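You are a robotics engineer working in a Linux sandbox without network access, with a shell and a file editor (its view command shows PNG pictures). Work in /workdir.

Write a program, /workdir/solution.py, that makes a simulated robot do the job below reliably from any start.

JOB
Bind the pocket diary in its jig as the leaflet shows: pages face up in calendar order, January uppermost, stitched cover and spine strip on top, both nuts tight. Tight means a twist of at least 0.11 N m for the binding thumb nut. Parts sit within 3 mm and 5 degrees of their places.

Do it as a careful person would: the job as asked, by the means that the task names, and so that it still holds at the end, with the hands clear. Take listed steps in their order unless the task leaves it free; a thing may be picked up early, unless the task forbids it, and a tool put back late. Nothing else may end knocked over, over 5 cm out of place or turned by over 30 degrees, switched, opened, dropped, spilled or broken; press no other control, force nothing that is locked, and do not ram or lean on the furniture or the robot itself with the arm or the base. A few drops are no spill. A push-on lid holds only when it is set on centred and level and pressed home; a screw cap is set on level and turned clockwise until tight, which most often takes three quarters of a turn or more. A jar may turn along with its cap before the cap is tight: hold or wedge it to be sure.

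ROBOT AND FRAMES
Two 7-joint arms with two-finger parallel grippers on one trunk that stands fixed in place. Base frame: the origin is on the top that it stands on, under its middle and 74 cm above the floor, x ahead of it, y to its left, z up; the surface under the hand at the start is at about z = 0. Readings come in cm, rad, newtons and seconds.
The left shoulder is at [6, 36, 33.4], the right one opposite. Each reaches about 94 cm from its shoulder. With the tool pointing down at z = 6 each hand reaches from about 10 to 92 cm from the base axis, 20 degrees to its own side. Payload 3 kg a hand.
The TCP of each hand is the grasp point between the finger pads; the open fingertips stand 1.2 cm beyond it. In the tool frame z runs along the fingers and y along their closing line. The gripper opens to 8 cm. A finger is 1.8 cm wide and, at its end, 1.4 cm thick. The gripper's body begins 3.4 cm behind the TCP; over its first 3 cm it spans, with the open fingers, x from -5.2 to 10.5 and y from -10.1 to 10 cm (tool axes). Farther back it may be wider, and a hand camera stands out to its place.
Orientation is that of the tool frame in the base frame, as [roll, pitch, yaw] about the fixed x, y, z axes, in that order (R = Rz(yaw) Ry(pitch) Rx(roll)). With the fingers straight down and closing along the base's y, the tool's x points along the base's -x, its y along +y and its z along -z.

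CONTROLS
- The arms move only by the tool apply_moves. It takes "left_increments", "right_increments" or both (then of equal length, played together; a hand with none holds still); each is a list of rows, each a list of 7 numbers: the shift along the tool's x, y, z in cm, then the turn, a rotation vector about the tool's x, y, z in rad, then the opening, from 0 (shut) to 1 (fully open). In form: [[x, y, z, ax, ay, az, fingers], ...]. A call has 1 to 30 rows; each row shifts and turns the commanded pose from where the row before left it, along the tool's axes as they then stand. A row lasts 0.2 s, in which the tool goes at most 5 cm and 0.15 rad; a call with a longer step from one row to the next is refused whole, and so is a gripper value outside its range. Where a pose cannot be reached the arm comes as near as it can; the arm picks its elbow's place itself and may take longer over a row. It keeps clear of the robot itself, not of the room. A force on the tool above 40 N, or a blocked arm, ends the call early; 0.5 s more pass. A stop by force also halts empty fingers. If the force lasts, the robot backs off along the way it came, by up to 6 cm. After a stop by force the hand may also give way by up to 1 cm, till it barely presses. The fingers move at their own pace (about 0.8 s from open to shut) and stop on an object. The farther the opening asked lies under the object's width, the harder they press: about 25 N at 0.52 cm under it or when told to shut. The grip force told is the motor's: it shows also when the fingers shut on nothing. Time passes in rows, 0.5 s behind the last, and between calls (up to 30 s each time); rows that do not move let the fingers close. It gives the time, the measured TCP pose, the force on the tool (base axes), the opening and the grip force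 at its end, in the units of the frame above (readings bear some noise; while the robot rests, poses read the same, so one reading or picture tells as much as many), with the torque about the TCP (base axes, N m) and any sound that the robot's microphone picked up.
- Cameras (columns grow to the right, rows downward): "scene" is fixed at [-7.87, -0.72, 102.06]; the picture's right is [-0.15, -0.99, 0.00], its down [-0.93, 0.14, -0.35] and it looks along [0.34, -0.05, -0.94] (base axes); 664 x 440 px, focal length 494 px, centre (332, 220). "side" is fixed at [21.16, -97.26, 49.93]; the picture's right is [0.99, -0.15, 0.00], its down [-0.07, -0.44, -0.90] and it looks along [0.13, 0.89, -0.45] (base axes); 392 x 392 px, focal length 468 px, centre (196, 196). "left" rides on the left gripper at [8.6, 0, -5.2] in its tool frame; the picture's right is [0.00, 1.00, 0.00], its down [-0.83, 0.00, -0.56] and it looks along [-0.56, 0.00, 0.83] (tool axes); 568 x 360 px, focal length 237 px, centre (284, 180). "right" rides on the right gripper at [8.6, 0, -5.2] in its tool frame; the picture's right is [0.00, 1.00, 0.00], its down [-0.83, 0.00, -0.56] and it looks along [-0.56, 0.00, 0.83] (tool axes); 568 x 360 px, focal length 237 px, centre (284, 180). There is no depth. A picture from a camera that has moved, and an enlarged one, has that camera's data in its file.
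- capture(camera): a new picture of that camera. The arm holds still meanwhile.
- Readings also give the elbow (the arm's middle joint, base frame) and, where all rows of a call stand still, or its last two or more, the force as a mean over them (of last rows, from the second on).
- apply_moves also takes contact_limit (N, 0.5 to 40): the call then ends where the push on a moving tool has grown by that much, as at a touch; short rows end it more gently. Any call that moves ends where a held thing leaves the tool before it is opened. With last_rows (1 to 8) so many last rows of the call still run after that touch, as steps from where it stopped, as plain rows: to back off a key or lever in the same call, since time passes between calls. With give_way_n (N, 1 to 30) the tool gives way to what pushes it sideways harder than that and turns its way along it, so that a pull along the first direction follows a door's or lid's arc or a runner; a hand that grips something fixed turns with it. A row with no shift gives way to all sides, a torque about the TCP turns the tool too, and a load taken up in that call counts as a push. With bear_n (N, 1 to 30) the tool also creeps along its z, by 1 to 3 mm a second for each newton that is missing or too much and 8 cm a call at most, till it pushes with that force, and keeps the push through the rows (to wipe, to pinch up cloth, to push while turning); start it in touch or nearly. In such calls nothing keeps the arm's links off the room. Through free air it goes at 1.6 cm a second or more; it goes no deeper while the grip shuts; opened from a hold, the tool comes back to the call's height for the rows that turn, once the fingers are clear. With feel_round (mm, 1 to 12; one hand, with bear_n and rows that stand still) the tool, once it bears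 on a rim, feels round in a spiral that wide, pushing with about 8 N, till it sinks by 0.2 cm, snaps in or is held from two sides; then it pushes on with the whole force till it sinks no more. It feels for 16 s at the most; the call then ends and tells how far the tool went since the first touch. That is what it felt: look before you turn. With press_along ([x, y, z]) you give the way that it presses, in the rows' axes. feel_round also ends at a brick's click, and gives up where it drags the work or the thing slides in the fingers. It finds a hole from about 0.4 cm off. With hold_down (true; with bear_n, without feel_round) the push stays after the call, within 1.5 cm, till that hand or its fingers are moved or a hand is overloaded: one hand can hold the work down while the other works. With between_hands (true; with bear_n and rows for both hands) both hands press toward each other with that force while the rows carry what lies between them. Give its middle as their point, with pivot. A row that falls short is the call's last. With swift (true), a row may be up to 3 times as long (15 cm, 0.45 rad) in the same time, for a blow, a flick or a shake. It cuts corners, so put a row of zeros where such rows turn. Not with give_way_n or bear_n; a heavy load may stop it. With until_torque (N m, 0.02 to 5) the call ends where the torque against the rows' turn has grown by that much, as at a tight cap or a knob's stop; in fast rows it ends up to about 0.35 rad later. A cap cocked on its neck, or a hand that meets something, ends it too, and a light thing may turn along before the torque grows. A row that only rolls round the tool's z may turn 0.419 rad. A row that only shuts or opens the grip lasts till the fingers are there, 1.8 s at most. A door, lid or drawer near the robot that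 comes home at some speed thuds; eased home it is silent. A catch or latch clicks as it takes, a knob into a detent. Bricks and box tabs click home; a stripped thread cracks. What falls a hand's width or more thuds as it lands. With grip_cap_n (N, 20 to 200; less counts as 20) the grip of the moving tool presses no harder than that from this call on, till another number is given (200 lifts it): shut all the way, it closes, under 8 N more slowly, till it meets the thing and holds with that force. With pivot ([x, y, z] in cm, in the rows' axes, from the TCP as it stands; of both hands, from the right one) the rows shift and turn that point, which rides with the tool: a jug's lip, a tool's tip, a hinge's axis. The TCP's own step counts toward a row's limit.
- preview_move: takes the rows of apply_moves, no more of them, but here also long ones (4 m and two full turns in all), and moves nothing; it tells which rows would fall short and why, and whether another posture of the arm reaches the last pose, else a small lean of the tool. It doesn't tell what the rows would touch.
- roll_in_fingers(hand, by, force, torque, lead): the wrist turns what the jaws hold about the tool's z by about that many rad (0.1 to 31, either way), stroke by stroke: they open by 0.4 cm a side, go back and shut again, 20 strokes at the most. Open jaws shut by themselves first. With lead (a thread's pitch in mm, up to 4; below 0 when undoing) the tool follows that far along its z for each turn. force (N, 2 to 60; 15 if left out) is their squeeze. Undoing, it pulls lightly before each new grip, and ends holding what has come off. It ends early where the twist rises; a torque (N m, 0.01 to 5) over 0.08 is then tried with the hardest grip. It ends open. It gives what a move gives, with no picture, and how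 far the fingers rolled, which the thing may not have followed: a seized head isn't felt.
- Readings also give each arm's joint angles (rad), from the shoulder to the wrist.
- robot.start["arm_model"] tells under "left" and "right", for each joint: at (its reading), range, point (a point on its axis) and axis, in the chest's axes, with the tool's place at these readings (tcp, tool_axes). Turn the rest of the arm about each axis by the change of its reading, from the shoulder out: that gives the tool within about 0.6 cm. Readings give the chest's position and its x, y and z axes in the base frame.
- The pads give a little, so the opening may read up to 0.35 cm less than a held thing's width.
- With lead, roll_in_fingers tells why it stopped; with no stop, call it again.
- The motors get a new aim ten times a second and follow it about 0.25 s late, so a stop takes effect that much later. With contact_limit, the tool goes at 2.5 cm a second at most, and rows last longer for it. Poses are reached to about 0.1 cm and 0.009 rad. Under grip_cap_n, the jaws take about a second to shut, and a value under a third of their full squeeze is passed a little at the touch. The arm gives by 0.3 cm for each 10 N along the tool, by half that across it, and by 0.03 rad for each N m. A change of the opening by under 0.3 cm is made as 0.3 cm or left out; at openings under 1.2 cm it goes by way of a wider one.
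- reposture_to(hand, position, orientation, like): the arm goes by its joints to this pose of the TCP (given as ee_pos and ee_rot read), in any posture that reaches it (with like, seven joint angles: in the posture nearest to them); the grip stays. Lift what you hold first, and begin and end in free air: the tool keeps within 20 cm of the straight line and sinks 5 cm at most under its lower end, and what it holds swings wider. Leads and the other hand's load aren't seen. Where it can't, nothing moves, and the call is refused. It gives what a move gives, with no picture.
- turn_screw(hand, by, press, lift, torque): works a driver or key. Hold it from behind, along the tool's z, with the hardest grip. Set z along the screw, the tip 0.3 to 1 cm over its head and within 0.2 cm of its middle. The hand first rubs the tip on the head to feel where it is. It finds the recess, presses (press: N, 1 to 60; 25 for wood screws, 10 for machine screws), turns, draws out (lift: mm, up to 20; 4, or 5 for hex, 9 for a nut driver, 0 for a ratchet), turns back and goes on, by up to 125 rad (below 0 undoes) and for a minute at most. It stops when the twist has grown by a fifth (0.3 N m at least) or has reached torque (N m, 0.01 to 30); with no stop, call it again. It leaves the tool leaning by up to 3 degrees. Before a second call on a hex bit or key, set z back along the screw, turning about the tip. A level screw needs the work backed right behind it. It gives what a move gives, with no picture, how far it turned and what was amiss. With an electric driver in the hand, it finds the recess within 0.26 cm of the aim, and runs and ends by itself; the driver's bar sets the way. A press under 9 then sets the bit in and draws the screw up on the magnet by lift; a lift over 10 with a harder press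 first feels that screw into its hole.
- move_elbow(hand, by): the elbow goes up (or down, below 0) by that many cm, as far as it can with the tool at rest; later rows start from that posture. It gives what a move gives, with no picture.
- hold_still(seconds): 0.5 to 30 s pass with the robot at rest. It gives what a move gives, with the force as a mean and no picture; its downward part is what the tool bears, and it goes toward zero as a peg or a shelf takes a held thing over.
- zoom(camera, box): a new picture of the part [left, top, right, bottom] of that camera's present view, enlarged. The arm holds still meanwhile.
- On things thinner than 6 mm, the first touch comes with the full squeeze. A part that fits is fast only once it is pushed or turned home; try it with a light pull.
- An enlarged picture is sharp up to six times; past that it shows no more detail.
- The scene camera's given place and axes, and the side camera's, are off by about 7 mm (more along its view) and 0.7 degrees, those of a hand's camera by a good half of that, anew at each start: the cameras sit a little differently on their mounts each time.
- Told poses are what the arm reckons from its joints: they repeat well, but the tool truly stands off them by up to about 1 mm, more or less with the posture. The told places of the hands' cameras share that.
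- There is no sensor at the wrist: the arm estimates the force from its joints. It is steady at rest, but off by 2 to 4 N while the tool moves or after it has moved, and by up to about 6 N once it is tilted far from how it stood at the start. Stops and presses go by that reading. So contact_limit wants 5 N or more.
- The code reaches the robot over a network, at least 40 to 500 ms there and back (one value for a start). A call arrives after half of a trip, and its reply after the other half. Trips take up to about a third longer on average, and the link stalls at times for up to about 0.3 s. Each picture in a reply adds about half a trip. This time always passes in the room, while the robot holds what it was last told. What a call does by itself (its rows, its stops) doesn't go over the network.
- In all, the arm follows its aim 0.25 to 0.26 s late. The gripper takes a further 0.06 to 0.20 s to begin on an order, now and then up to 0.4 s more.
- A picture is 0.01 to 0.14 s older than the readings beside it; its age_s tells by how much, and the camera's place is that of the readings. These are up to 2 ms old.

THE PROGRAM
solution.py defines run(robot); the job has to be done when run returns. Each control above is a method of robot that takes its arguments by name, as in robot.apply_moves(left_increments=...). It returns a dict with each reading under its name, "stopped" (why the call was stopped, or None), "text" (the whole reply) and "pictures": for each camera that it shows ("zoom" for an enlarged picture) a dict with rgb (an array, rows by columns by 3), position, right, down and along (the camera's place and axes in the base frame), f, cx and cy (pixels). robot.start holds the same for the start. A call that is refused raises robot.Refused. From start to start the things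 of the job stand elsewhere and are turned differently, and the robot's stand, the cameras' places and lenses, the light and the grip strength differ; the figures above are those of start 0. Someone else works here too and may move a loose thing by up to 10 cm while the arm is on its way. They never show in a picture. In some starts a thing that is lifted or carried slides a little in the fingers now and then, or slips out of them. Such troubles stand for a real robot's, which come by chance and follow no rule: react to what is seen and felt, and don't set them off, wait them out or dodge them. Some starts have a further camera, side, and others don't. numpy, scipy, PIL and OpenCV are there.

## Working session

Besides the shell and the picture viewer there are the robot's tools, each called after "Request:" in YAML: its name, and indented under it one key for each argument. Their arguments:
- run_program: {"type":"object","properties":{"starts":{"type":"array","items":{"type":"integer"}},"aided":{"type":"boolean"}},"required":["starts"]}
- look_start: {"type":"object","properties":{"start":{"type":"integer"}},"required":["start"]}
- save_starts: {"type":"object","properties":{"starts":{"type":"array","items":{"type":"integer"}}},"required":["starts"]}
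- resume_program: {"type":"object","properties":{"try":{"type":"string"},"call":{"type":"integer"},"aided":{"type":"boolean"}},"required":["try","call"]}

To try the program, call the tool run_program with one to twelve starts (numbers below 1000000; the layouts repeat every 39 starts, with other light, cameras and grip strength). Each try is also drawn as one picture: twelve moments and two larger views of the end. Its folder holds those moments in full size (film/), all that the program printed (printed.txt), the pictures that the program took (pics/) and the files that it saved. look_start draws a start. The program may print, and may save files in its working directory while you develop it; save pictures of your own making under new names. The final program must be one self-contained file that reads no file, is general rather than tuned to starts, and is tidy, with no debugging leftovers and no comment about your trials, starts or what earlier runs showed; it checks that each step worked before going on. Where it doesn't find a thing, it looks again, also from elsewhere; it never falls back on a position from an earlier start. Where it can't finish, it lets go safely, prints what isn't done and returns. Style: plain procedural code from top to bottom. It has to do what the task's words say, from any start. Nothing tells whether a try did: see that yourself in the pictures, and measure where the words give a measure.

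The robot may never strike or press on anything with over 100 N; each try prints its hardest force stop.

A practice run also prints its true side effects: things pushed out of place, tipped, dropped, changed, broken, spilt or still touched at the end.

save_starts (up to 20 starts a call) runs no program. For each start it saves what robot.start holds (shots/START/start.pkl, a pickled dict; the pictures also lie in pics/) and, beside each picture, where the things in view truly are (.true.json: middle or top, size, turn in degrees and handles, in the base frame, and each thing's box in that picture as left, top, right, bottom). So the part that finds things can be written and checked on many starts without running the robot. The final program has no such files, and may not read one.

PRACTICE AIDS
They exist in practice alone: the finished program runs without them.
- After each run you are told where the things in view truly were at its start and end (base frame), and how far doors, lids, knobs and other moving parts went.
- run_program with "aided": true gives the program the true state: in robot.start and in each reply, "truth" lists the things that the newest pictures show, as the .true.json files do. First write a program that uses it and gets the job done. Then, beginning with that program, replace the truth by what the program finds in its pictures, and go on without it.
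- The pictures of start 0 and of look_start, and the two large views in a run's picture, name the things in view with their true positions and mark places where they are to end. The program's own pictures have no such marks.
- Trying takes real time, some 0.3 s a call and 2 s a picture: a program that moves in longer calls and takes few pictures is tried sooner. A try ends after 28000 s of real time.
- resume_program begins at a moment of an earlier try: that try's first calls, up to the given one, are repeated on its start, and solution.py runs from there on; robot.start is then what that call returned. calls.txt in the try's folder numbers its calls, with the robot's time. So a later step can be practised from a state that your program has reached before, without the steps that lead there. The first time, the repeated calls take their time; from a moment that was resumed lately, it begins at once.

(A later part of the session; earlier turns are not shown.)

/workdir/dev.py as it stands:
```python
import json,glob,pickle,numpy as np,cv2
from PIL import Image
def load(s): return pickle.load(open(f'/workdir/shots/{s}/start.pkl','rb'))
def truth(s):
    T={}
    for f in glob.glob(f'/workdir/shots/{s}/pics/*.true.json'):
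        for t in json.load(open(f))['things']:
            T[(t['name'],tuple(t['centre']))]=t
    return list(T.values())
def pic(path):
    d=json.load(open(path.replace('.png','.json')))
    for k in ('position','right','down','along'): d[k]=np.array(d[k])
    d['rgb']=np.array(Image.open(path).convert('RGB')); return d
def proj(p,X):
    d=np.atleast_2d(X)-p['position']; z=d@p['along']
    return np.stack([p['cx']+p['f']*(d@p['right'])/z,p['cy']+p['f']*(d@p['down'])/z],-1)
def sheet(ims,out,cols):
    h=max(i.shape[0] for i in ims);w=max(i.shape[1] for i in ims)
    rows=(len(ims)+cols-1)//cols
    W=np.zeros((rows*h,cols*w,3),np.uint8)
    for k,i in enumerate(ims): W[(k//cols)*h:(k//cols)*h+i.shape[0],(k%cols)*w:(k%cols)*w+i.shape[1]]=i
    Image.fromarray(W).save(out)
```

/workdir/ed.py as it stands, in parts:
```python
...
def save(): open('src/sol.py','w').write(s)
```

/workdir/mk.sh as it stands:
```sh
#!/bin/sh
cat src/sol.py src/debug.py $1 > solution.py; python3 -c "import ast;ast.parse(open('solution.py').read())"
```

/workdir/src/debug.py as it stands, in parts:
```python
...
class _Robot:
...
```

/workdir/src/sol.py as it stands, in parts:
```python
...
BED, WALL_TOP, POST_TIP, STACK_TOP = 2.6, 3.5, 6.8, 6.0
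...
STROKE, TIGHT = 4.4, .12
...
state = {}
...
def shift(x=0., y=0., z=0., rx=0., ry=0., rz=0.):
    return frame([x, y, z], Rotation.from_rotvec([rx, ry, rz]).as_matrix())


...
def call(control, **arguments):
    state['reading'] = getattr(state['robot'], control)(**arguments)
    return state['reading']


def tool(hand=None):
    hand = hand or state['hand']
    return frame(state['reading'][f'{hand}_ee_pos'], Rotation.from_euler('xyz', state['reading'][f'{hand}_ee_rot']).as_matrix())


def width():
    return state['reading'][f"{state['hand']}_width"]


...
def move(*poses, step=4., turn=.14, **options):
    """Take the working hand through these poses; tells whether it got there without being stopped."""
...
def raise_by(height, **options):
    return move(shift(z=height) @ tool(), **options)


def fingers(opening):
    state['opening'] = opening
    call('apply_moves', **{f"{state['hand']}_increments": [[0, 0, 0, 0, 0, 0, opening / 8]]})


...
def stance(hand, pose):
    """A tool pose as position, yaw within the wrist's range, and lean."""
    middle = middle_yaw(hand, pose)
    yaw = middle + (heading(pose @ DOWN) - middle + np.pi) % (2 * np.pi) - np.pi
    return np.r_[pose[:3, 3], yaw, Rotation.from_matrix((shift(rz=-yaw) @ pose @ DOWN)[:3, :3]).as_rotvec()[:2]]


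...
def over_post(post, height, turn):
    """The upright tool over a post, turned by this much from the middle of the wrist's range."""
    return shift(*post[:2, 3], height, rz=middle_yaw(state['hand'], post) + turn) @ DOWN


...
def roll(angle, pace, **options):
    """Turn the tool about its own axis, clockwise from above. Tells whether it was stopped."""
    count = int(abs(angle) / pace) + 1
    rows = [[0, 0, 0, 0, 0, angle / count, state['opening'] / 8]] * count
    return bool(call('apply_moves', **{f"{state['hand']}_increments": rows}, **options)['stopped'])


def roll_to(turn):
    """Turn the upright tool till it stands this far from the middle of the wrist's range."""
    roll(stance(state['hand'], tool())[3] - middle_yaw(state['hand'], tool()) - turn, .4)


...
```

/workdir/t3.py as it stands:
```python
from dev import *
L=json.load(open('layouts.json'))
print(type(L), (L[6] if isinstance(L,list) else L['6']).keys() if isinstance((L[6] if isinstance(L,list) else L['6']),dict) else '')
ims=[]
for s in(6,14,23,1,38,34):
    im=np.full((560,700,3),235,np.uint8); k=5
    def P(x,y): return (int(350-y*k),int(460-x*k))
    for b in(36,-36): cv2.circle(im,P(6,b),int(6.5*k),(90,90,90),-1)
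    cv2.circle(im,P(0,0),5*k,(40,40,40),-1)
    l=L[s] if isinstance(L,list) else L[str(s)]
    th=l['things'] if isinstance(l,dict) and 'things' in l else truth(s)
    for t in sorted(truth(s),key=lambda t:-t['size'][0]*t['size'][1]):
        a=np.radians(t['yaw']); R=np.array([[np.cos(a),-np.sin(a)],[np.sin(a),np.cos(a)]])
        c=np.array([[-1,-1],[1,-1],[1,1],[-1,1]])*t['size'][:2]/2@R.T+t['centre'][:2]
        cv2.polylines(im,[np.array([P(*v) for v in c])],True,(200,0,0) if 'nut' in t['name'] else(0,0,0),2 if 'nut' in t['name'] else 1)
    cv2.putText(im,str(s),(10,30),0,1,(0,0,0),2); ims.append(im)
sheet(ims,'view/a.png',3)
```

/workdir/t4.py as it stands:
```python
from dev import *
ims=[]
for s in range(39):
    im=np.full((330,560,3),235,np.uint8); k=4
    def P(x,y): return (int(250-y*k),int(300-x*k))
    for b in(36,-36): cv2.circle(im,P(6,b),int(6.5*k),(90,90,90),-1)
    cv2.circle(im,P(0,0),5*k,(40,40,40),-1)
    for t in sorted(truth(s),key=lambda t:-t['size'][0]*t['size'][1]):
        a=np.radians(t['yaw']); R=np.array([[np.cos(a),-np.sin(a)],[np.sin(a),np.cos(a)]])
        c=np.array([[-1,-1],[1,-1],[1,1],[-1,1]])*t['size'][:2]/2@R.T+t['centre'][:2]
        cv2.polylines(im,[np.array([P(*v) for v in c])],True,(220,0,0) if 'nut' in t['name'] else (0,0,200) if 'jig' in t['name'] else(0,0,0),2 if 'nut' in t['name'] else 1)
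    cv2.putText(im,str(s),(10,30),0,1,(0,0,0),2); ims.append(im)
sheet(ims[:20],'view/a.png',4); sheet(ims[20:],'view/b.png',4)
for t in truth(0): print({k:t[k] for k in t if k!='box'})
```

```bash
cd /workdir && cat runs/036_start35/log.txt | grep roll_in | cut -c1-330; grep -l roll_in_fingers exp/*.py; grep -h -i -E "twist|rolled" runs/0[0-2]*/printed.txt | cut -c1-260 | head -12
```

```text
829s c82     ! roll_in_fingers the twist at the wrist rose to the torque asked fo fingers rolled: 0.314 | strokes: 2 [28.34, -2.92, 7.39] F [-0.2, 0.6, 0.1] w 2.79 q [1.401, 0.185, -0.367, 2.71, 0.279, 0.271, -0.641]
842s c83     ! roll_in_fingers the twist at the wrist rose to the torque asked fo fingers rolled: 0.524 | strokes: 2 [28.36, -2.96, 7.37] F [-0.7, 0.4, -1.9] w 2.79 q [1.477, 0.192, -0.433, 2.709, 0.321, 0.271, -0.112]
exp/t1.py
exp/t4.py
exp/t7.py
roll_i t=460.5 right p=[28.28 -3.07  7.81] e=[0.32 0.4  0.09] F=[0.0, -0.2, 0.3] T=[-0.06, 0.0, -0.04] w=2.81 gf=0.1 ['fingers rolled: 6.283', 'strokes: 3'] 
fingers rolled: 6.283
{'stopped': None, 'clock': 460.5, 'fingers rolled': 6.283, 'strokes': 3}
roll_i t=487.6 right p=[28.36 -3.09  7.68] e=[0.38 0.17 0.49] F=[0.2, -1.1, 1.4] T=[0.11, 0.01, -0.05] w=2.81 gf=0.1 ['fingers rolled: 6.283', 'strokes: 3'] 
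{'stopped': None, 'clock': 487.6, 'fingers rolled': 6.283, 'strokes': 3}
roll_i t=514.7 right p=[28.37 -3.14  7.57] e=[0.61 0.52 0.32] F=[-0.3, 0.5, 0.1] T=[-0.08, -0.01, 0.03] w=2.81 gf=0.0 ['fingers rolled: 6.283', 'strokes: 3'] 
{'stopped': None, 'clock': 514.7, 'fingers rolled': 6.283, 'strokes': 3}
roll_i t=541.6 right p=[28.3  -3.15  7.5 ] e=[0.72 0.23 0.44] F=[0.0, -0.5, 1.0] T=[-0.17, -0.11, -0.04] w=2.81 gf=0.1 ['fingers rolled: 6.283', 'strokes: 3'] 
{'stopped': None, 'clock': 541.6, 'fingers rolled': 6.283, 'strokes': 3}
roll_i t=568.8 right p=[28.33 -3.14  7.4 ] e=[0.84 0.4  0.61] F=[-0.6, -1.0, 0.8] T=[0.16, -0.12, 0.07] w=2.81 gf=0.0 ['fingers rolled: 6.283', 'strokes: 3'] 
{'stopped': None, 'clock': 568.8, 'fingers rolled': 6.283, 'strokes': 3}
roll_i t=598.3 right p=[28.34 -3.14  7.3 ] e=[1.01 0.46 0.32] F=[0.0, -1.0, -0.3] T=[-0.01, -0.07, -0.02] w=2.81 gf=0.2 ['fingers rolled: 6.283', 'strokes: 4'] 
```

```bash
cd /workdir && grep -h -B3 -A3 roll_in_fingers exp/t1.py exp/t4.py | cut -c1-200 | head -30; grep -l "fingers rolled" runs/*/printed.txt | tr '\n' ' '; for f in $(grep -l "fingers rolled" runs/*/printed.txt | tail -4); do echo; echo $f; grep -v refine $f | sed 's/ q \[.*//; s/  */ /g' | tail -14 | cut -c1-210; done
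```

```text
        print('regrip', nut())
    for tq in (.11, .12, .13, .14, .15):
        fingers(3); move(over_post(post, 7.42, 0), step=.5); move(over_post(post, 7.42, 0), step=.5)
        r = call('roll_in_fingers', hand='right', by=1, torque=tq, lead=.8); print(tq, r['right_ee_pos'], nut(), txt())
    print(r['text'])
--
        t0 = state['reading']['clock']; print(d, tool()[:3, 3] - [*c, 0])
        r = call('apply_moves', left_increments=[[0] * 7] * 3, bear_n=5, feel_round=5)
        print('   feel', tool()[:3, 3], r['left_force'], round(r['clock'] - t0), txt(), nut())
        r = call('roll_in_fingers', hand='left', by=-8, lead=-.8); print('   undo', txt(), tool()[:3, 3], width())
        fingers(0)
        raise_by(.5, step=.1, contact_limit=8)
        n = nut(); print('   up', tool()[:3, 3], width(), n)
runs/012_start0/printed.txt runs/013_start0/printed.txt runs/015_start0/printed.txt runs/020_start1/printed.txt runs/020_start2/printed.txt runs/022_start3/printed.txt runs/023_start3/printed.txt 
runs/020_start1/printed.txt
1588s c1134 ! apply_moves stops so far: 1, the hardest at 45 N [41.72, -15.95, 4.45] F [-2.5, -0.9, 1.6] w 3.42
1591s c1136 ! apply_moves stops so far: 1, the hardest at 45 N [41.73, -15.94, 4.46] F [-2.5, -1.0, 1.6] w 3.42
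1592s c1136 fingers 3.44 -> 3.42 [41.73 -15.94 4.46 y15.3 l12.2]
1592s c1137 ! apply_moves stops so far: 1, the hardest at 45 N [40.92, -16.09, 8.39] F [-3.1, 0.5, -0.1] w 3.42
1594s c1138 grip left [ 15. -12.] 0 previews 165
1594s c1139 ! apply_moves stops so far: 1, the hardest at 45 N [40.92, -16.19, 8.43] F [-3.5, 0.1, -0.7] w 3.42
1596s c1140 spot v336 nut [42.50 -15.75 -0.00 y0.0 l0.0] T[42.6, -15.8] z0.0 y123 l0
1596s c1141 ! apply_moves stops so far: 1, the hardest at 45 N [41.75, -15.84, 4.48] F [-3.2, -0.8, -0.3] w 3.42
1598s c1143 ! apply_moves stops so far: 1, the hardest at 45 N [41.75, -15.83, 4.5] F [-3.3, -0.7, -0.3] w 3.42
1600s c1143 fingers 3.44 -> 3.42 [41.75 -15.83 4.50 y15.3 l12.3]
1600s c1144 ! apply_moves stops so far: 1, the hardest at 45 N [40.92, -16.22, 8.37] F [-2.8, -1.1, -1.4] w 3.42
1601s c1144 = pick None
Not finished: the nut was not found or could not be picked up.
real 2719 {'n': 337, 't0': 1798121978, 'depth': 0, 'calls': 1144, 'apply_moves': 621, 't_apply_moves': 1517, 'reposture_to': 17, 't_reposture_to': 56, 'capture': 328, 't_capture': 407, 'preview_move': 165, 't_p

runs/020_start2/printed.txt
847s c460 preview left hand would fall short: row 2, 3, 4, 5, 6, 7, 8, 9 (row 2: the arm would meet the other arm; short by 0.3 cm and 0.873 rad; another posture of the arm reaches the last pose)
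847s c461 preview left hand would fall short: row 2, 3, 4, 5, 6, 7, 8, 9 (row 2: the arm would meet the other arm; short by 0.4 cm and 0.942 rad; another posture of the arm reaches the last pose)
847s c462 preview left hand would fall short: row 2, 3, 4, 5, 6, 7, 8, 9 (row 2: the arm would meet the other arm; short by 0.5 cm and 0.995 rad; another posture of the arm reaches the last pose)
847s c463 preview left hand would fall short: row 2, 3, 4, 5, 6, 7, 8, 9, 10 (row 2: the arm would meet the other arm; short by 0.5 cm and 0.873 rad; no clear posture reaches the last pose from here; it does wi
847s c464 preview left hand would fall short: row 2, 3, 4, 5, 6, 7, 8, 9, 10 (row 2: the arm would meet the other arm; short by 0.5 cm and 0.855 rad; no clear posture reaches the last pose from here; it does wi
847s c465 preview left hand would fall short: row 2, 3, 4, 5, 6, 7, 8, 9, 10 (row 2: the arm would meet the other arm; short by 0.6 cm and 0.942 rad; no clear posture reaches the last pose from here; it does wi
847s c466 preview left hand would fall short: row 3, 4, 5, 6 (row 3: the arm would meet the other arm; short by 3.1 cm and 0.0 rad; another posture of the arm reaches the last pose)
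847s c467 preview left hand would fall short: row 2, 3, 4, 5, 6, 7, 8, 9, 10 (row 2: the arm would meet the other arm; short by 0.7 cm and 0.925 rad; no clear posture reaches the last pose from here; it does wi
847s c468 preview left hand would fall short: row 2, 3, 4, 5, 6, 7 (row 2: the arm would meet the other arm; short by 0.5 cm and 0.244 rad; another posture of the arm reaches the last pose)
847s c469 preview left hand would fall short: row 2, 3, 4, 5, 6, 7, 8, 9, 10 (row 2: the arm would meet the other arm; short by 0.5 cm and 0.803 rad; another posture of the arm reaches the last pose)
847s c470 preview left hand would fall short: row 2, 3, 4, 5, 6, 7, 8, 9, 10, 11 (row 2: joint 3 at its end (1 is at the shoulder); short by 0.1 cm and 0.279 rad; another posture of the arm reaches the last pos
847s c471 preview left hand would fall short: row 3, 4, 5, 6 (row 3: the arm would meet the other arm; short by 3.7 cm and 0.0 rad; another posture of the arm reaches the last pose)
Not finished: no hand reaches the nut.
real 1810 {'n': 128, 't0': 1798121978, 'depth': 0, 'calls': 471, 'apply_moves': 220, 't_apply_moves': 723, 'reposture_to': 10, 't_reposture_to': 43, 'capture': 121, 't_capture': 205, 'preview_move': 109, 't_pre

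runs/022_start3/printed.txt
left_elbow: [15.4, 37.0, 64.69]
right_ee_pos: [28.38, 16.96, 7.37]
right_ee_rot: [-3.141, 0.003, -2.236]
right_force: [-0.7, 0.0, 0.8]
right_mean force: [-0.62, -0.03, 0.86]
right_wrist_torque: [0.05, -0.25, -0.04]
right_width: 2.8
right_gripper_force: 0.0
right_joint angles: [0.815, 0.531, 0.34, 2.114, -0.335, 0.545, 0.496]
right_elbow: [19.58, -17.61, 56.7]
chest position: [-0.0, -0.01, 33.4]
chest axes: [[1.0, 0.0, 0.0], [0.0, 1.0, 0.0], [0.0, 0.0, 1.0]]
fingers rolled: 0.995
strokes: 2

runs/023_start3/printed.txt
grip (30.5, 1.68) [(9.0, 6.6)]
20 (17.5, 1.68) []
40 (30.9, 1.68) []
60 (31.4, 1.68) []
199 (30.9, 1.68) []
200 (31.2, 1.68) []
[(161.0, 6.6)] (30.6, 1.68)
25 [28.36, 16.96, 7.4] [(161.0, 6.6)] ['fingers rolled: 0.017', 'strokes: 2', 'stopped: the twist at the wrist rose to the torque asked for']
40 [28.33, 17.04, 7.32] [(161.0, 6.6)] ['fingers rolled: 0.017', 'strokes: 2', 'stopped: the twist at the wrist rose to the torque asked for']
60 [28.33, 16.98, 7.36] [(161.0, 6.6)] ['fingers rolled: 0.035', 'strokes: 2', 'stopped: the twist at the wrist rose to the torque asked for']
```

```bash
cd /workdir && grep -v -E "refine|^left_|^right_|^chest|^clock" runs/022_start3/printed.txt | sed 's/ q \[.*//; s/  */ /g' | tail -22 | cut -c1-330; echo; cat exp/t1.py | head -24 | cut -c1-220; echo; cat exp/t3.py | cut -c1-200 | head -30
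```

```text
0 3 111 0.07 [(-116.0, 6.6)] ["right joints allow a turn about the tool's z of: [3.491, -3.491]"]
0 4 80 -0.05 [(-147.0, 6.6)] ["right joints allow a turn about the tool's z of: [2.793, -4.014]"]
0 5 48 0.04 [(-175.0, 6.7)] ["right joints allow a turn about the tool's z of: [2.269, -4.712]"]
0 6 17 -0.09 [(167.0, 6.6)] ["right joints allow a turn about the tool's z of: [1.745, -5.236]"]
0 7 -15 0.15 [(162.0, 6.6)] ["right joints allow a turn about the tool's z of: [1.222, -5.76]"]
regrip [(162.0, 6.6)]
1 0 -154 -0.11 [(161.0, 6.6)] ["right joints allow a turn about the tool's z of: [5.061, -1.92]"]
1 1 175 -0.01 [(160.0, 6.6)] ["right joints allow a turn about the tool's z of: [4.538, -2.443]"]
1 2 143 0.05 [(160.0, 6.6)] ["right joints allow a turn about the tool's z of: [4.014, -2.967]"]
1 3 112 0.08 [(160.0, 6.6)] ["right joints allow a turn about the tool's z of: [3.491, -3.491]"]
1 4 80 0.23 [(159.0, 6.6)] ["right joints allow a turn about the tool's z of: [2.793, -4.014]"]
1 5 49 0.02 [(159.0, 6.6)] ["right joints allow a turn about the tool's z of: [2.269, -4.712]"]
1 6 17 -0.04 [(158.0, 6.6)] ["right joints allow a turn about the tool's z of: [1.745, -5.236]"]
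1 7 -14 0.05 [(158.0, 6.6)] ["right joints allow a turn about the tool's z of: [1.222, -5.76]"]
regrip [(158.0, 6.6)]
0.11 [28.37, 16.88, 7.42] [(159.0, 6.6)] ['fingers rolled: 0.035', 'strokes: 2', 'stopped: the twist at the wrist rose to the torque asked for']
0.12 [28.36, 16.91, 7.41] [(158.0, 6.6)] ['fingers rolled: 0.035', 'strokes: 2', 'stopped: the twist at the wrist rose to the torque asked for']
0.13 [28.39, 16.94, 7.37] [(157.0, 6.6)] ['fingers rolled: 0.995', 'strokes: 2']
0.14 [28.43, 16.96, 7.38] [(157.0, 6.6)] ['fingers rolled: 0.995', 'strokes: 2']
0.15 [28.38, 16.96, 7.37] [(157.0, 6.6)] ['fingers rolled: 0.995', 'strokes: 2']
fingers rolled: 0.995
strokes: 2


def run(robot):
    state.update(robot=robot, reading=robot.start, hand='right', opening=0, mat={}, seat=np.eye(4), top=6, mount=dict.fromkeys(['scene', *SIDE], np.eye(4)))
    post = shift(28.42, 16.95)
    def nut():
        r = robot.capture(camera='right')
        return [(t['yaw'], t['centre'][2]) for t in r['truth'] if 'nut' in t['name'] and t['centre'][0] < 31]
    def txt(): return [l for l in state['reading']['text'].split('\n') if l and not l.startswith(('left_', 'right_', 'chest', 'clock', 'stops'))]
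    def rr(a, pace):
        n = int(abs(a) / pace) + 1
        r = call('apply_moves', right_increments=[[0, 0, 0, 0, 0, a / n, state['opening'] / 8]] * n)
        return r['right_wrist_torque'][2]
    def regrip(turn):
        fingers(3); rr(-(turn - stance('right', tool())[3] + middle_yaw('right', post)), .4); move(over_post(post, 7.42, turn), step=.5); fingers(0)
    print('grip', robot.start['right_gripper_force'], nut())
    for k in range(2):
        for i in range(8):
            t = rr(.55, .14); print(k, i, round(np.degrees(heading(tool() @ DOWN))), t, nut(), txt())
        regrip(2.2 if k == 0 else 0)
        print('regrip', nut())
    for tq in (.11, .12, .13, .14, .15):
        fingers(3); move(over_post(post, 7.42, 0), step=.5); move(over_post(post, 7.42, 0), step=.5)
        r = call('roll_in_fingers', hand='right', by=1, torque=tq, lead=.8); print(tq, r['right_ee_pos'], nut(), txt())
    print(r['text'])


def run(robot):
    state.update(robot=robot, reading=robot.start, hand=None, opening=3.4, mat={}, seat=np.eye(4), top=6, mount=dict.fromkeys(['scene', *SIDE], np.eye(4)))
    for state['hand'] in SIDE: park()
    use('left')
    for tilt in (48, 55, 58, 61, 64, 68, -20, -26, -32):
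        t = np.radians(tilt)
        at = shift(24 if tilt > 0 else 40, 46) @ grip_on('nut', 0, t, 0)
        travel(shift(z=6) @ at); move(shift(z=2) @ at)
        move(shift(z=-.8) @ at, step=.15, contact_limit=5)
        p = tool(); a = np.sign(t) * lean(p)
        print(tilt, round(np.degrees(a), 1), p[:3, 3], 'corner', round(1.2 * np.cos(a) + .9 * abs(np.sin(a)), 2), state['reading']['left_wrist_torque'], str(state['reading']['stopped'])[:20])
        raise_by(6)
```

```bash
cd /workdir && cat > exp/t7.py <<'E'

def run(robot):
    robot = _Robot(robot)
    state.update(robot=robot, reading=robot.start, hand='right', load=None, opening=3, mat={}, wide={}, seat=np.eye(4), top=6)
    post = shift(28.32, -3.12)
    def T(): return state['reading']['right_wrist_torque'][2]
    def row(a, n=1, still=0, **o): return call('apply_moves', right_increments=[[0,0,0,0,0,a,state['opening']/8]]*n + [[0,0,0,0,0,0,state['opening']/8]]*still, **o)
    try:
        roll_to(STROKE / 2)
        out = []
        for k in range(16):
            out.append(f"{int(roll(.23, .04, until_torque=.12))}:{T():.2f}")
        print('free', *out)
        for trial, (h, dx, a, n) in enumerate([(1.42, 0, .04, 3), (1.42, 0, .04, 8), (1.42, 0, .04, 16), (1.42, 0, .14, 4), (1.42, 0, .4, 2), (1.25, 0, .04, 8), (1.8, 0, .04, 8), (1.42, .4, .04, 8)]):
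            roll_to(STROKE / 2)
            move(over_post(post, STACK_TOP + h, STROKE / 2) @ shift(dx), step=.5); out = []
            for k in range(4):
                fingers(0); row(a, n); t1 = T(); row(0, 1, 3); t2 = T(); fingers(3); t3 = T()
                out.append(f"{t1:.2f},{t2:.2f},{t3:.2f}={t3 - t2:.2f}")
            print(h, dx, a, n, *out)
    except Exception:
        print(_tb.format_exc()[-400:])
E
./mk.sh exp/t7.py
```

```text
(no output)
```

Request:
resume_program:
  try: "035_start35"
  call: 465
  aided: true

```text
start 35: the program ran to its end; ended at 961 s after 161 calls; force stops 0; side effects: none; picture: runs/037_start35/film.png
truly, at the start (base frame, cm): back cover middle [29.1, 6.7, 4.1], turned -90.0 degrees; purple page block middle [22.9, -28.6, 2.2], turned -89.0 degrees; orange page block middle [15.3, 15.8, 2.2], turned -90.0 degrees; blue page block middle [36.5, -19.3, 2.2], turned -89.0 degrees; yellow page block middle [15.3, 6.8, 2.2], turned -90.0 degrees; green page block middle [36.7, -28.2, 2.2], turned -89.0 degrees; pink page block middle [29.1, 15.8, 2.2], turned -90.0 degrees; stitched front cover middle [22.7, -19.6, 2.2], turned -89.0 degrees; spine strip middle [44.5, -40.3, 1.8], turned -84.0 degrees; binding thumb nut middle [33.2, -48.3, 0.6], turned 108.0 degrees; binding thumb nut middle [36.7, -43.3, 1.2], turned -18.0 degrees; leaflet middle [58.7, 5.3, 13.3], turned -92.0 degrees; strip rest middle [39.5, -40.8, 0.8], turned -84.0 degrees; cotton reel middle [67.6, -55.0, 2.8], turned -90.0 degrees; cotton reel middle [62.6, -62.0, 2.8], turned -90.0 degrees; gathering board middle [29.7, -24.0, 1.0], turned -89.0 degrees
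truly, at the end (base frame, cm): back cover middle [31.6, -5.0, 4.7], turned -90.0 degrees; purple page block middle [31.6, -5.0, 3.1], turned -90.0 degrees; orange page block middle [31.6, -5.0, 3.5], turned -90.0 degrees; blue page block middle [31.6, -5.0, 3.9], turned -91.0 degrees; yellow page block middle [31.6, -5.0, 4.3], turned -91.0 degrees; green page block middle [31.6, -5.0, 4.7], turned -91.0 degrees; pink page block middle [31.6, -5.0, 5.1], turned -91.0 degrees; stitched front cover middle [31.6, -5.0, 5.4], turned -91.0 degrees; spine strip middle [31.7, -3.1, 5.8], turned -91.0 degrees; binding thumb nut middle [28.3, -3.1, 6.6], turned -54.0 degrees; binding thumb nut middle [34.9, -3.1, 6.6], turned 167.0 degrees; gathering board middle [22.2, 11.2, 1.0], turned -90.0 degrees; gathering board middle [29.7, -24.0, 1.0], turned -89.0 degrees; leaflet middle [58.7, 5.3, 13.3], turned -92.0 degrees; strip rest middle [39.5, -40.9, 0.8], turned -84.0 degrees
free 0:-0.18 0:-0.11 0:-0.19 0:-0.16 0:-0.11 0:-0.22 1:-0.18 0:-0.28 0:-0.22 0:-0.15 0:-0.17 0:-0.16 0:-0.22 0:-0.22 0:-0.15 0:-0.15
1.42 0 0.04 3 -0.10,-0.14,-0.10=0.04 -0.03,-0.09,-0.10=-0.01 -0.10,-0.19,-0.27=-0.08 -0.04,-0.09,-0.19=-0.10
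1.42 0 0.04 8 0.06,-0.02,-0.13=-0.11 -0.13,-0.15,-0.15=0.00 0.02,-0.03,-0.13=-0.10 -0.23,-0.27,-0.26=0.01
1.42 0 0.04 16 -0.10,-0.12,-0.17=-0.05 -0.21,-0.20,-0.22=-0.02 -0.20,-0.24,-0.29=-0.05 -0.04,-0.15,-0.24=-0.09
1.42 0 0.14 4 -0.14,-0.25,-0.33=-0.08 -0.15,-0.17,-0.23=-0.06 -0.13,-0.15,-0.21=-0.06 -0.29,-0.28,-0.32=-0.04
1.42 0 0.4 2 -0.12,-0.11,-0.07=0.04 -0.01,-0.03,-0.11=-0.08 -0.12,-0.18,-0.16=0.02 -0.08,-0.16,-0.17=-0.01
1.25 0 0.04 8 -0.11,-0.17,-0.16=0.01 -0.10,-0.15,-0.17=-0.02 0.06,0.01,-0.15=-0.16 -0.07,-0.10,-0.10=0.00
1.8 0 0.04 8 -0.10,-0.13,-0.12=0.01 0.10,0.08,-0.05=-0.13 -0.03,-0.07,-0.12=-0.05 -0.13,-0.16,-0.18=-0.02
1.42 0.4 0.04 8 -0.08,-0.10,-0.05=0.05 0.01,-0.03,-0.15=-0.12 -0.08,-0.10,-0.16=-0.06 -0.12,-0.12,-0.19=-0.07
```

```bash
cd /workdir && cat > exp/t7.py <<'E'

def run(robot):
    robot = _Robot(robot)
    state.update(robot=robot, reading=robot.start, hand='right', load=None, opening=3, mat={}, wide={}, seat=np.eye(4), top=6)
    post = shift(28.32, -3.12)
    def T(): return state['reading']['right_wrist_torque'][2]
    def row(a, n=1, still=0, **o): return call('apply_moves', right_increments=[[0,0,0,0,0,a,state['opening']/8]]*n + [[0,0,0,0,0,0,state['opening']/8]]*still, **o)
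    def nut(): return [t['yaw'] for t in robot.capture(camera='right')['truth'] if 'nut' in t['name'] and t['centre'][0] < 31]
    R = []
    try:
        print(nut())
        out = []
        for k in range(5):
            fingers(2.5); out.append(T()); fingers(3.5); out.append(T())
        print('rest', out)
        for closed in (0, 1, 0, 1):
            roll_to(STROKE / 2)
            move(over_post(post, STACK_TOP + 1.42, STROKE / 2), step=.5)
            if closed: fingers(0)
            out = []
            for k in range(50):
                row(.05); out.append((stance('right', tool())[3], T(), width()))
            R.append(out); fingers(3); print(nut(), np.mean(out, 0), np.std(out, 0))
    except Exception:
        print(_tb.format_exc()[-400:])
    np.save('R.npy', R)
E
./mk.sh exp/t7.py
```

```text
(no output)
```

Request:
resume_program:
  try: "035_start35"
  call: 465
  aided: true

```text
start 35: the program ran to its end; ended at 918 s after 229 calls; force stops 0; side effects: none; picture: runs/038_start35/film.png
truly, at the start (base frame, cm): back cover middle [29.1, 6.7, 4.1], turned -90.0 degrees; purple page block middle [22.9, -28.6, 2.2], turned -89.0 degrees; orange page block middle [15.3, 15.8, 2.2], turned -90.0 degrees; blue page block middle [36.5, -19.3, 2.2], turned -89.0 degrees; yellow page block middle [15.3, 6.8, 2.2], turned -90.0 degrees; green page block middle [36.7, -28.2, 2.2], turned -89.0 degrees; pink page block middle [29.1, 15.8, 2.2], turned -90.0 degrees; stitched front cover middle [22.7, -19.6, 2.2], turned -89.0 degrees; spine strip middle [44.5, -40.3, 1.8], turned -84.0 degrees; binding thumb nut middle [33.2, -48.3, 0.6], turned 108.0 degrees; binding thumb nut middle [36.7, -43.3, 1.2], turned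 -18.0 degrees; leaflet middle [58.7, 5.3, 13.3], turned -92.0 degrees; strip rest middle [39.5, -40.8, 0.8], turned -84.0 degrees; cotton reel middle [67.6, -55.0, 2.8], turned -90.0 degrees; cotton reel middle [62.6, -62.0, 2.8], turned -90.0 degrees; gathering board middle [29.7, -24.0, 1.0], turned -89.0 degrees
truly, at the end (base frame, cm): back cover middle [31.6, -5.0, 4.7], turned -91.0 degrees; purple page block middle [31.6, -5.0, 3.1], turned -90.0 degrees; orange page block middle [31.6, -5.0, 3.5], turned -90.0 degrees; blue page block middle [31.7, -5.0, 3.9], turned -91.0 degrees; yellow page block middle [31.6, -5.0, 4.3], turned -91.0 degrees; green page block middle [31.7, -5.0, 4.7], turned -91.0 degrees; pink page block middle [31.6, -5.0, 5.1], turned -91.0 degrees; stitched front cover middle [31.6, -5.0, 5.4], turned -91.0 degrees; spine strip middle [31.7, -3.1, 5.8], turned -91.0 degrees; binding thumb nut middle [28.3, -3.1, 6.6], turned -53.0 degrees; binding thumb nut middle [34.9, -3.1, 6.6], turned 166.0 degrees; gathering board middle [22.2, 11.2, 1.0], turned -90.0 degrees; gathering board middle [29.7, -24.0, 1.0], turned -89.0 degrees; leaflet middle [58.7, 5.3, 13.3], turned -92.0 degrees; strip rest middle [39.5, -40.9, 0.8], turned -84.0 degrees
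[-42.0]
rest [-0.21, -0.21, -0.2, -0.2, -0.2, -0.2, -0.2, -0.21, -0.2, -0.14]
[-42.0] [ 2.68 -0.19  3.5 ] [0.72 0.07 0.  ]
[-48.0] [ 2.68 -0.1   1.7 ] [0.72 0.08 0.01]
[-48.0] [ 2.68 -0.18  2.98] [0.72 0.1  0.  ]
[-53.0] [ 2.68 -0.1   1.71] [0.72 0.07 0.01]
```

```bash
cd /workdir && python3 - <<'E'
import numpy as np,cv2,glob
R=np.load(sorted(glob.glob('runs/*/R.npy'))[-1]); im=np.full((500,900,3),255,np.uint8)
for r,c in zip(R,[(255,0,0),(0,0,255),(255,160,0),(0,160,255)]):
    x=20+(R[0,0,0]-r[:,0])*340
    cv2.polylines(im,[np.c_[x,100-r[:,1]*600].astype(np.int32)],False,c,1,cv2.LINE_AA)
    if r[0,2]<2: cv2.polylines(im,[np.c_[x,420-(r[:,2]-1.7)*800].astype(np.int32)],False,c,1,cv2.LINE_AA)
for t in (.1,0,-.1,-.2,-.3): cv2.line(im,(0,int(100-t*600)),(900,int(100-t*600)),(200,200,200)); cv2.putText(im,str(t),(0,int(100-t*600)),0,.4,(0,0,0))
cv2.imwrite('view/a.png',im)
E
for d in runs/035_start*; do echo ${d#*_} $(grep -E "probe|check_tight [lr]|fasten [01]" $d/log.txt | sed -E 's/.*probe (.).*/\1/; s/.*check_tight.*/ c/; s/.*fasten.*/ f/' | tr -d '\n'); done
```

```text
start1 fFTTT fFTTT cTTT cTTFTTT
start10 fFTTT fFTTT cTTT cTTT
start13 fFTTT fTFTTT cTTT cTTT
start14 fFTTT fFTTT cTTT cTTT
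start17 fTFTTT fFTTT cTTFTTT cTTT
start19 fTFTTT fTFTTT cTTT cTTT
start21 fFTTT fFTTFTTT cTFTTT cTTFFFFFTTT
start30 fTFTTT fFTTT cTTT cTFTTT
start33 fFTTT f
start35 fFTTT fFTTT cFFFTTFFTFTF
start5 fFTTT fFTTT cTTT cTTT
start7 fTTFTTT fFTTT cTTT cFFTTT
```

View /workdir/view/a.png

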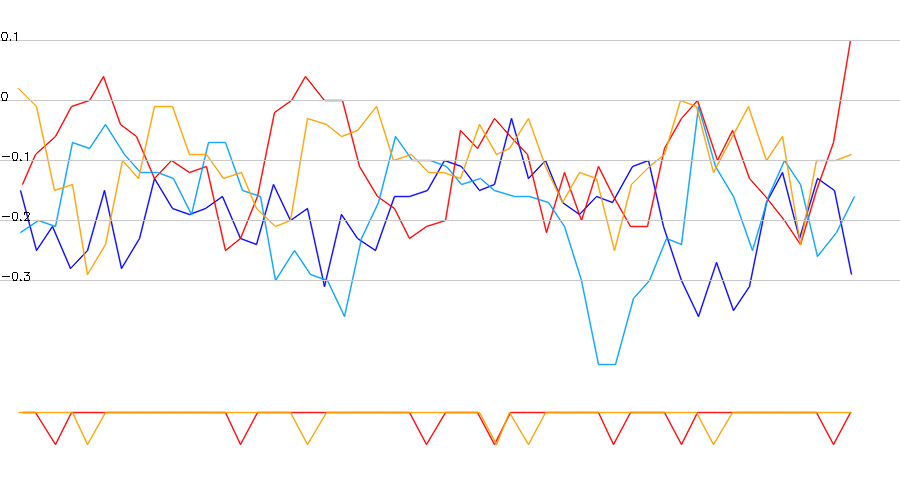

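```bash
cd /workdir && cat > exp/t7.py <<'E'

def run(robot):
    robot = _Robot(robot)
    state.update(robot=robot, reading=robot.start, hand='right', load=None, opening=3, mat={}, wide={}, seat=np.eye(4), top=6)
    post = shift(28.32, -3.12)
    def nut(): return [t['yaw'] for t in robot.capture(camera='right')['truth'] if 'nut' in t['name'] and t['centre'][0] < 31]
    try:
        for tq in (.09, .11, .13, .15, .2):
            out = []
            for k in range(5):
                roll_to(1.5)
                move(over_post(post, STACK_TOP + 1.42, 1.5), step=.5)
                r = call('roll_in_fingers', hand='right', by=1, torque=tq, lead=.8)
                out.append(f"{r['fingers rolled']}{'s' if r['stopped'] else ''}"); fingers(3)
            print(tq, *out, nut(), round(r['clock']))
        raise_by(4); roll_to(1.5)
        for tq in (.05, .08, .11):
            out = []
            for k in range(10):
                roll_to(1.5); p = tool(); s = roll(.12, .02, until_torque=tq); out.append(int(s))
            print('free', tq, out)
    except Exception:
        print(_tb.format_exc()[-400:])
E
./mk.sh exp/t7.py
```

```text
(no output)
```

Request:
resume_program:
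  try: "035_start35"
  call: 465
  aided: true

```text
start 35: the program ran to its end; ended at 1167 s after 167 calls; force stops 0; side effects: none; picture: runs/039_start35/film.png
truly, at the start (base frame, cm): back cover middle [29.1, 6.7, 4.1], turned -90.0 degrees; purple page block middle [22.9, -28.6, 2.2], turned -89.0 degrees; orange page block middle [15.3, 15.8, 2.2], turned -90.0 degrees; blue page block middle [36.5, -19.3, 2.2], turned -89.0 degrees; yellow page block middle [15.3, 6.8, 2.2], turned -90.0 degrees; green page block middle [36.7, -28.2, 2.2], turned -89.0 degrees; pink page block middle [29.1, 15.8, 2.2], turned -90.0 degrees; stitched front cover middle [22.7, -19.6, 2.2], turned -89.0 degrees; spine strip middle [44.5, -40.3, 1.8], turned -84.0 degrees; binding thumb nut middle [33.2, -48.3, 0.6], turned 108.0 degrees; binding thumb nut middle [36.7, -43.3, 1.2], turned -18.0 degrees; leaflet middle [58.7, 5.3, 13.3], turned -92.0 degrees; strip rest middle [39.5, -40.8, 0.8], turned -84.0 degrees; cotton reel middle [67.6, -55.0, 2.8], turned -90.0 degrees; cotton reel middle [62.6, -62.0, 2.8], turned -90.0 degrees; gathering board middle [29.7, -24.0, 1.0], turned -89.0 degrees
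truly, at the end (base frame, cm): back cover middle [31.6, -5.0, 4.7], turned -91.0 degrees; purple page block middle [31.6, -5.0, 3.1], turned -90.0 degrees; orange page block middle [31.6, -5.0, 3.5], turned -90.0 degrees; blue page block middle [31.6, -5.0, 3.9], turned -91.0 degrees; yellow page block middle [31.6, -5.0, 4.3], turned -91.0 degrees; green page block middle [31.6, -5.0, 4.7], turned -91.0 degrees; pink page block middle [31.6, -5.0, 5.1], turned -91.0 degrees; stitched front cover middle [31.6, -5.0, 5.4], turned -91.0 degrees; spine strip middle [31.7, -3.1, 5.8], turned -91.0 degrees; binding thumb nut middle [28.3, -3.1, 6.6], turned -48.0 degrees; binding thumb nut middle [34.9, -3.1, 6.6], turned 167.0 degrees; gathering board middle [22.2, 11.2, 1.0], turned -90.0 degrees; gathering board middle [29.7, -24.0, 1.0], turned -89.0 degrees; leaflet middle [58.7, 5.3, 13.3], turned -92.0 degrees; strip rest middle [39.5, -40.9, 0.8], turned -84.0 degrees
0.09 0.035s 0.035s 0.035s 0.035s 0.035s [-42.0] 804
0.11 0.035s 0.035s 0.035s 0.035s 0.035s [-43.0] 876
0.13 0.035s 0.524s 0.035s 0.995 0.995 [-45.0] 959
0.15 0.995 0.995 0.995 0.663s 0.995 [-47.0] 1026
0.2 0.995 0.995 0.995 0.995 0.995 [-48.0] 1080
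free 0.05 [0, 1, 0, 1, 0, 0, 0, 0, 0, 0]
free 0.08 [0, 0, 0, 0, 1, 0, 0, 0, 1, 1]
free 0.11 [1, 0, 0, 0, 1, 0, 1, 0, 0, 0]
```

```bash
cd /workdir && for d in runs/0*; do g=$(grep -oh "gf=[0-9.]*" $d/printed.txt 2>/dev/null | cut -c4- | sort -n | tail -1); [ -n "$g" ] && echo -n "${d#runs/}:$g "; done; echo; grep -h -E "rose|twist" runs/01[235]_start0/printed.txt | cut -c1-250 | head -8; cat > solution.py <<'E'
def run(robot):
    r = robot.apply_moves(left_increments=[[0]*7]*8, right_increments=[[0]*7]*8)
    print(r['left_gripper_force'], r['right_gripper_force'])
E
python3 - <<'E'
import pickle
s=pickle.load(open('/workdir/shots/5/start.pkl','rb')); print([k for k in s]); print(s['text'][-600:])
E
```

```text
005_start0:0.2 006_start0:0.1 007_start0:0.2 008_start0:0.2 009_start0:25.4 010_start0:25.4 011_start0:25.1 012_start0:25.6 013_start0:25.5 014_start0:25.6 015_start0:0.1 016_start0:24.5 018_start0:0.1 
roll_i t=612.4 right p=[28.3  -3.11  7.29] e=[ 0.89 -0.11 25.87] F=[0.0, -1.0, 1.1] T=[0.18, -0.03, -0.01] w=2.81 gf=0.0 ['fingers rolled: 0.471', 'strokes: 2', 'stopped: the twist at the wrist rose to the torque asked for'] the twist at the wrist ro
{'stopped': 'the twist at the wrist rose to the torque asked for', 'clock': 612.4, 'fingers rolled': 0.471, 'strokes': 2}
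['stopped', 'text', 'clock', 'left_ee_pos', 'left_ee_rot', 'left_force', 'left_wrist_torque', 'left_width', 'left_gripper_force', 'left_joint angles', 'left_elbow', 'right_ee_pos', 'right_ee_rot', 'right_force', 'right_wrist_torque', 'right_width', 'right_gripper_force', 'right_joint angles', 'right_elbow', 'chest position', 'chest axes', 'pictures', 'arm_model']
 0.0, -3.14]
left_force: [0.0, 0.0, 0.0]
left_wrist_torque: [0.0, 0.0, 0.0]
left_width: 8.0
left_gripper_force: 0.1
left_joint angles: [-0.281, -0.344, 0.002, 2.416, 0.002, 1.07, -0.279]
left_elbow: [3.2, 35.22, 65.88]
right_ee_pos: [62.36, -7.9, 30.42]
right_ee_rot: [3.141, 0.0, -3.142]
right_force: [0.0, 0.0, 0.0]
right_wrist_torque: [0.0, 0.0, 0.0]
right_width: 8.0
right_gripper_force: 0.1
right_joint angles: [0.368, 0.271, 0.103, 1.785, -0.03, 1.087, 0.482]
right_elbow: [20.91, -29.3, 61.7]
chest position: [0.01, -0.01, 33.41]
chest axes: [[1.0, 0.0, 0.0], [0.0, 1.0, 0.0], [0.0, 0.0, 1.0]]
```

```bash
cd /workdir && grep -h "roll_i" exp/e*.py | cut -c1-200; for f in runs/01[35]_start0/printed.txt; do echo $f; grep -h "roll_i" $f | sed 's/T=.*gf=//' | cut -c1-150 | tail -5; done
```

```text
runs/013_start0/printed.txt
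roll_i t=568.8 right p=[28.33 -3.14  7.4 ] e=[0.84 0.4  0.61] F=[-0.6, -1.0, 0.8] 0.0 ['fingers rolled: 6.283', 'strokes: 3'] 
roll_i t=598.3 right p=[28.34 -3.14  7.3 ] e=[1.01 0.46 0.32] F=[0.0, -1.0, -0.3] 0.2 ['fingers rolled: 6.283', 'strokes: 4'] 
roll_i t=612.4 right p=[28.3  -3.11  7.29] e=[ 0.89 -0.11 25.87] F=[0.0, -1.0, 1.1] 0.0 ['fingers rolled: 0.471', 'strokes: 2', 'stopped: the twist at
runs/015_start0/printed.txt
roll_i t=744.2 right p=[28.39 -3.12  7.31] e=[ -0.38   1.2  -85.69] F=[-0.2, -0.5, 0.9] 0.1 ['fingers rolled: 3.002', 'strokes: 2'] 
roll_i t=771.8 right p=[28.35 -3.11  7.31] e=[ -0.09   1.43 -77.67] F=[0.9, -0.4, 1.4] 0.1 ['fingers rolled: 3.002', 'strokes: 3'] 
```

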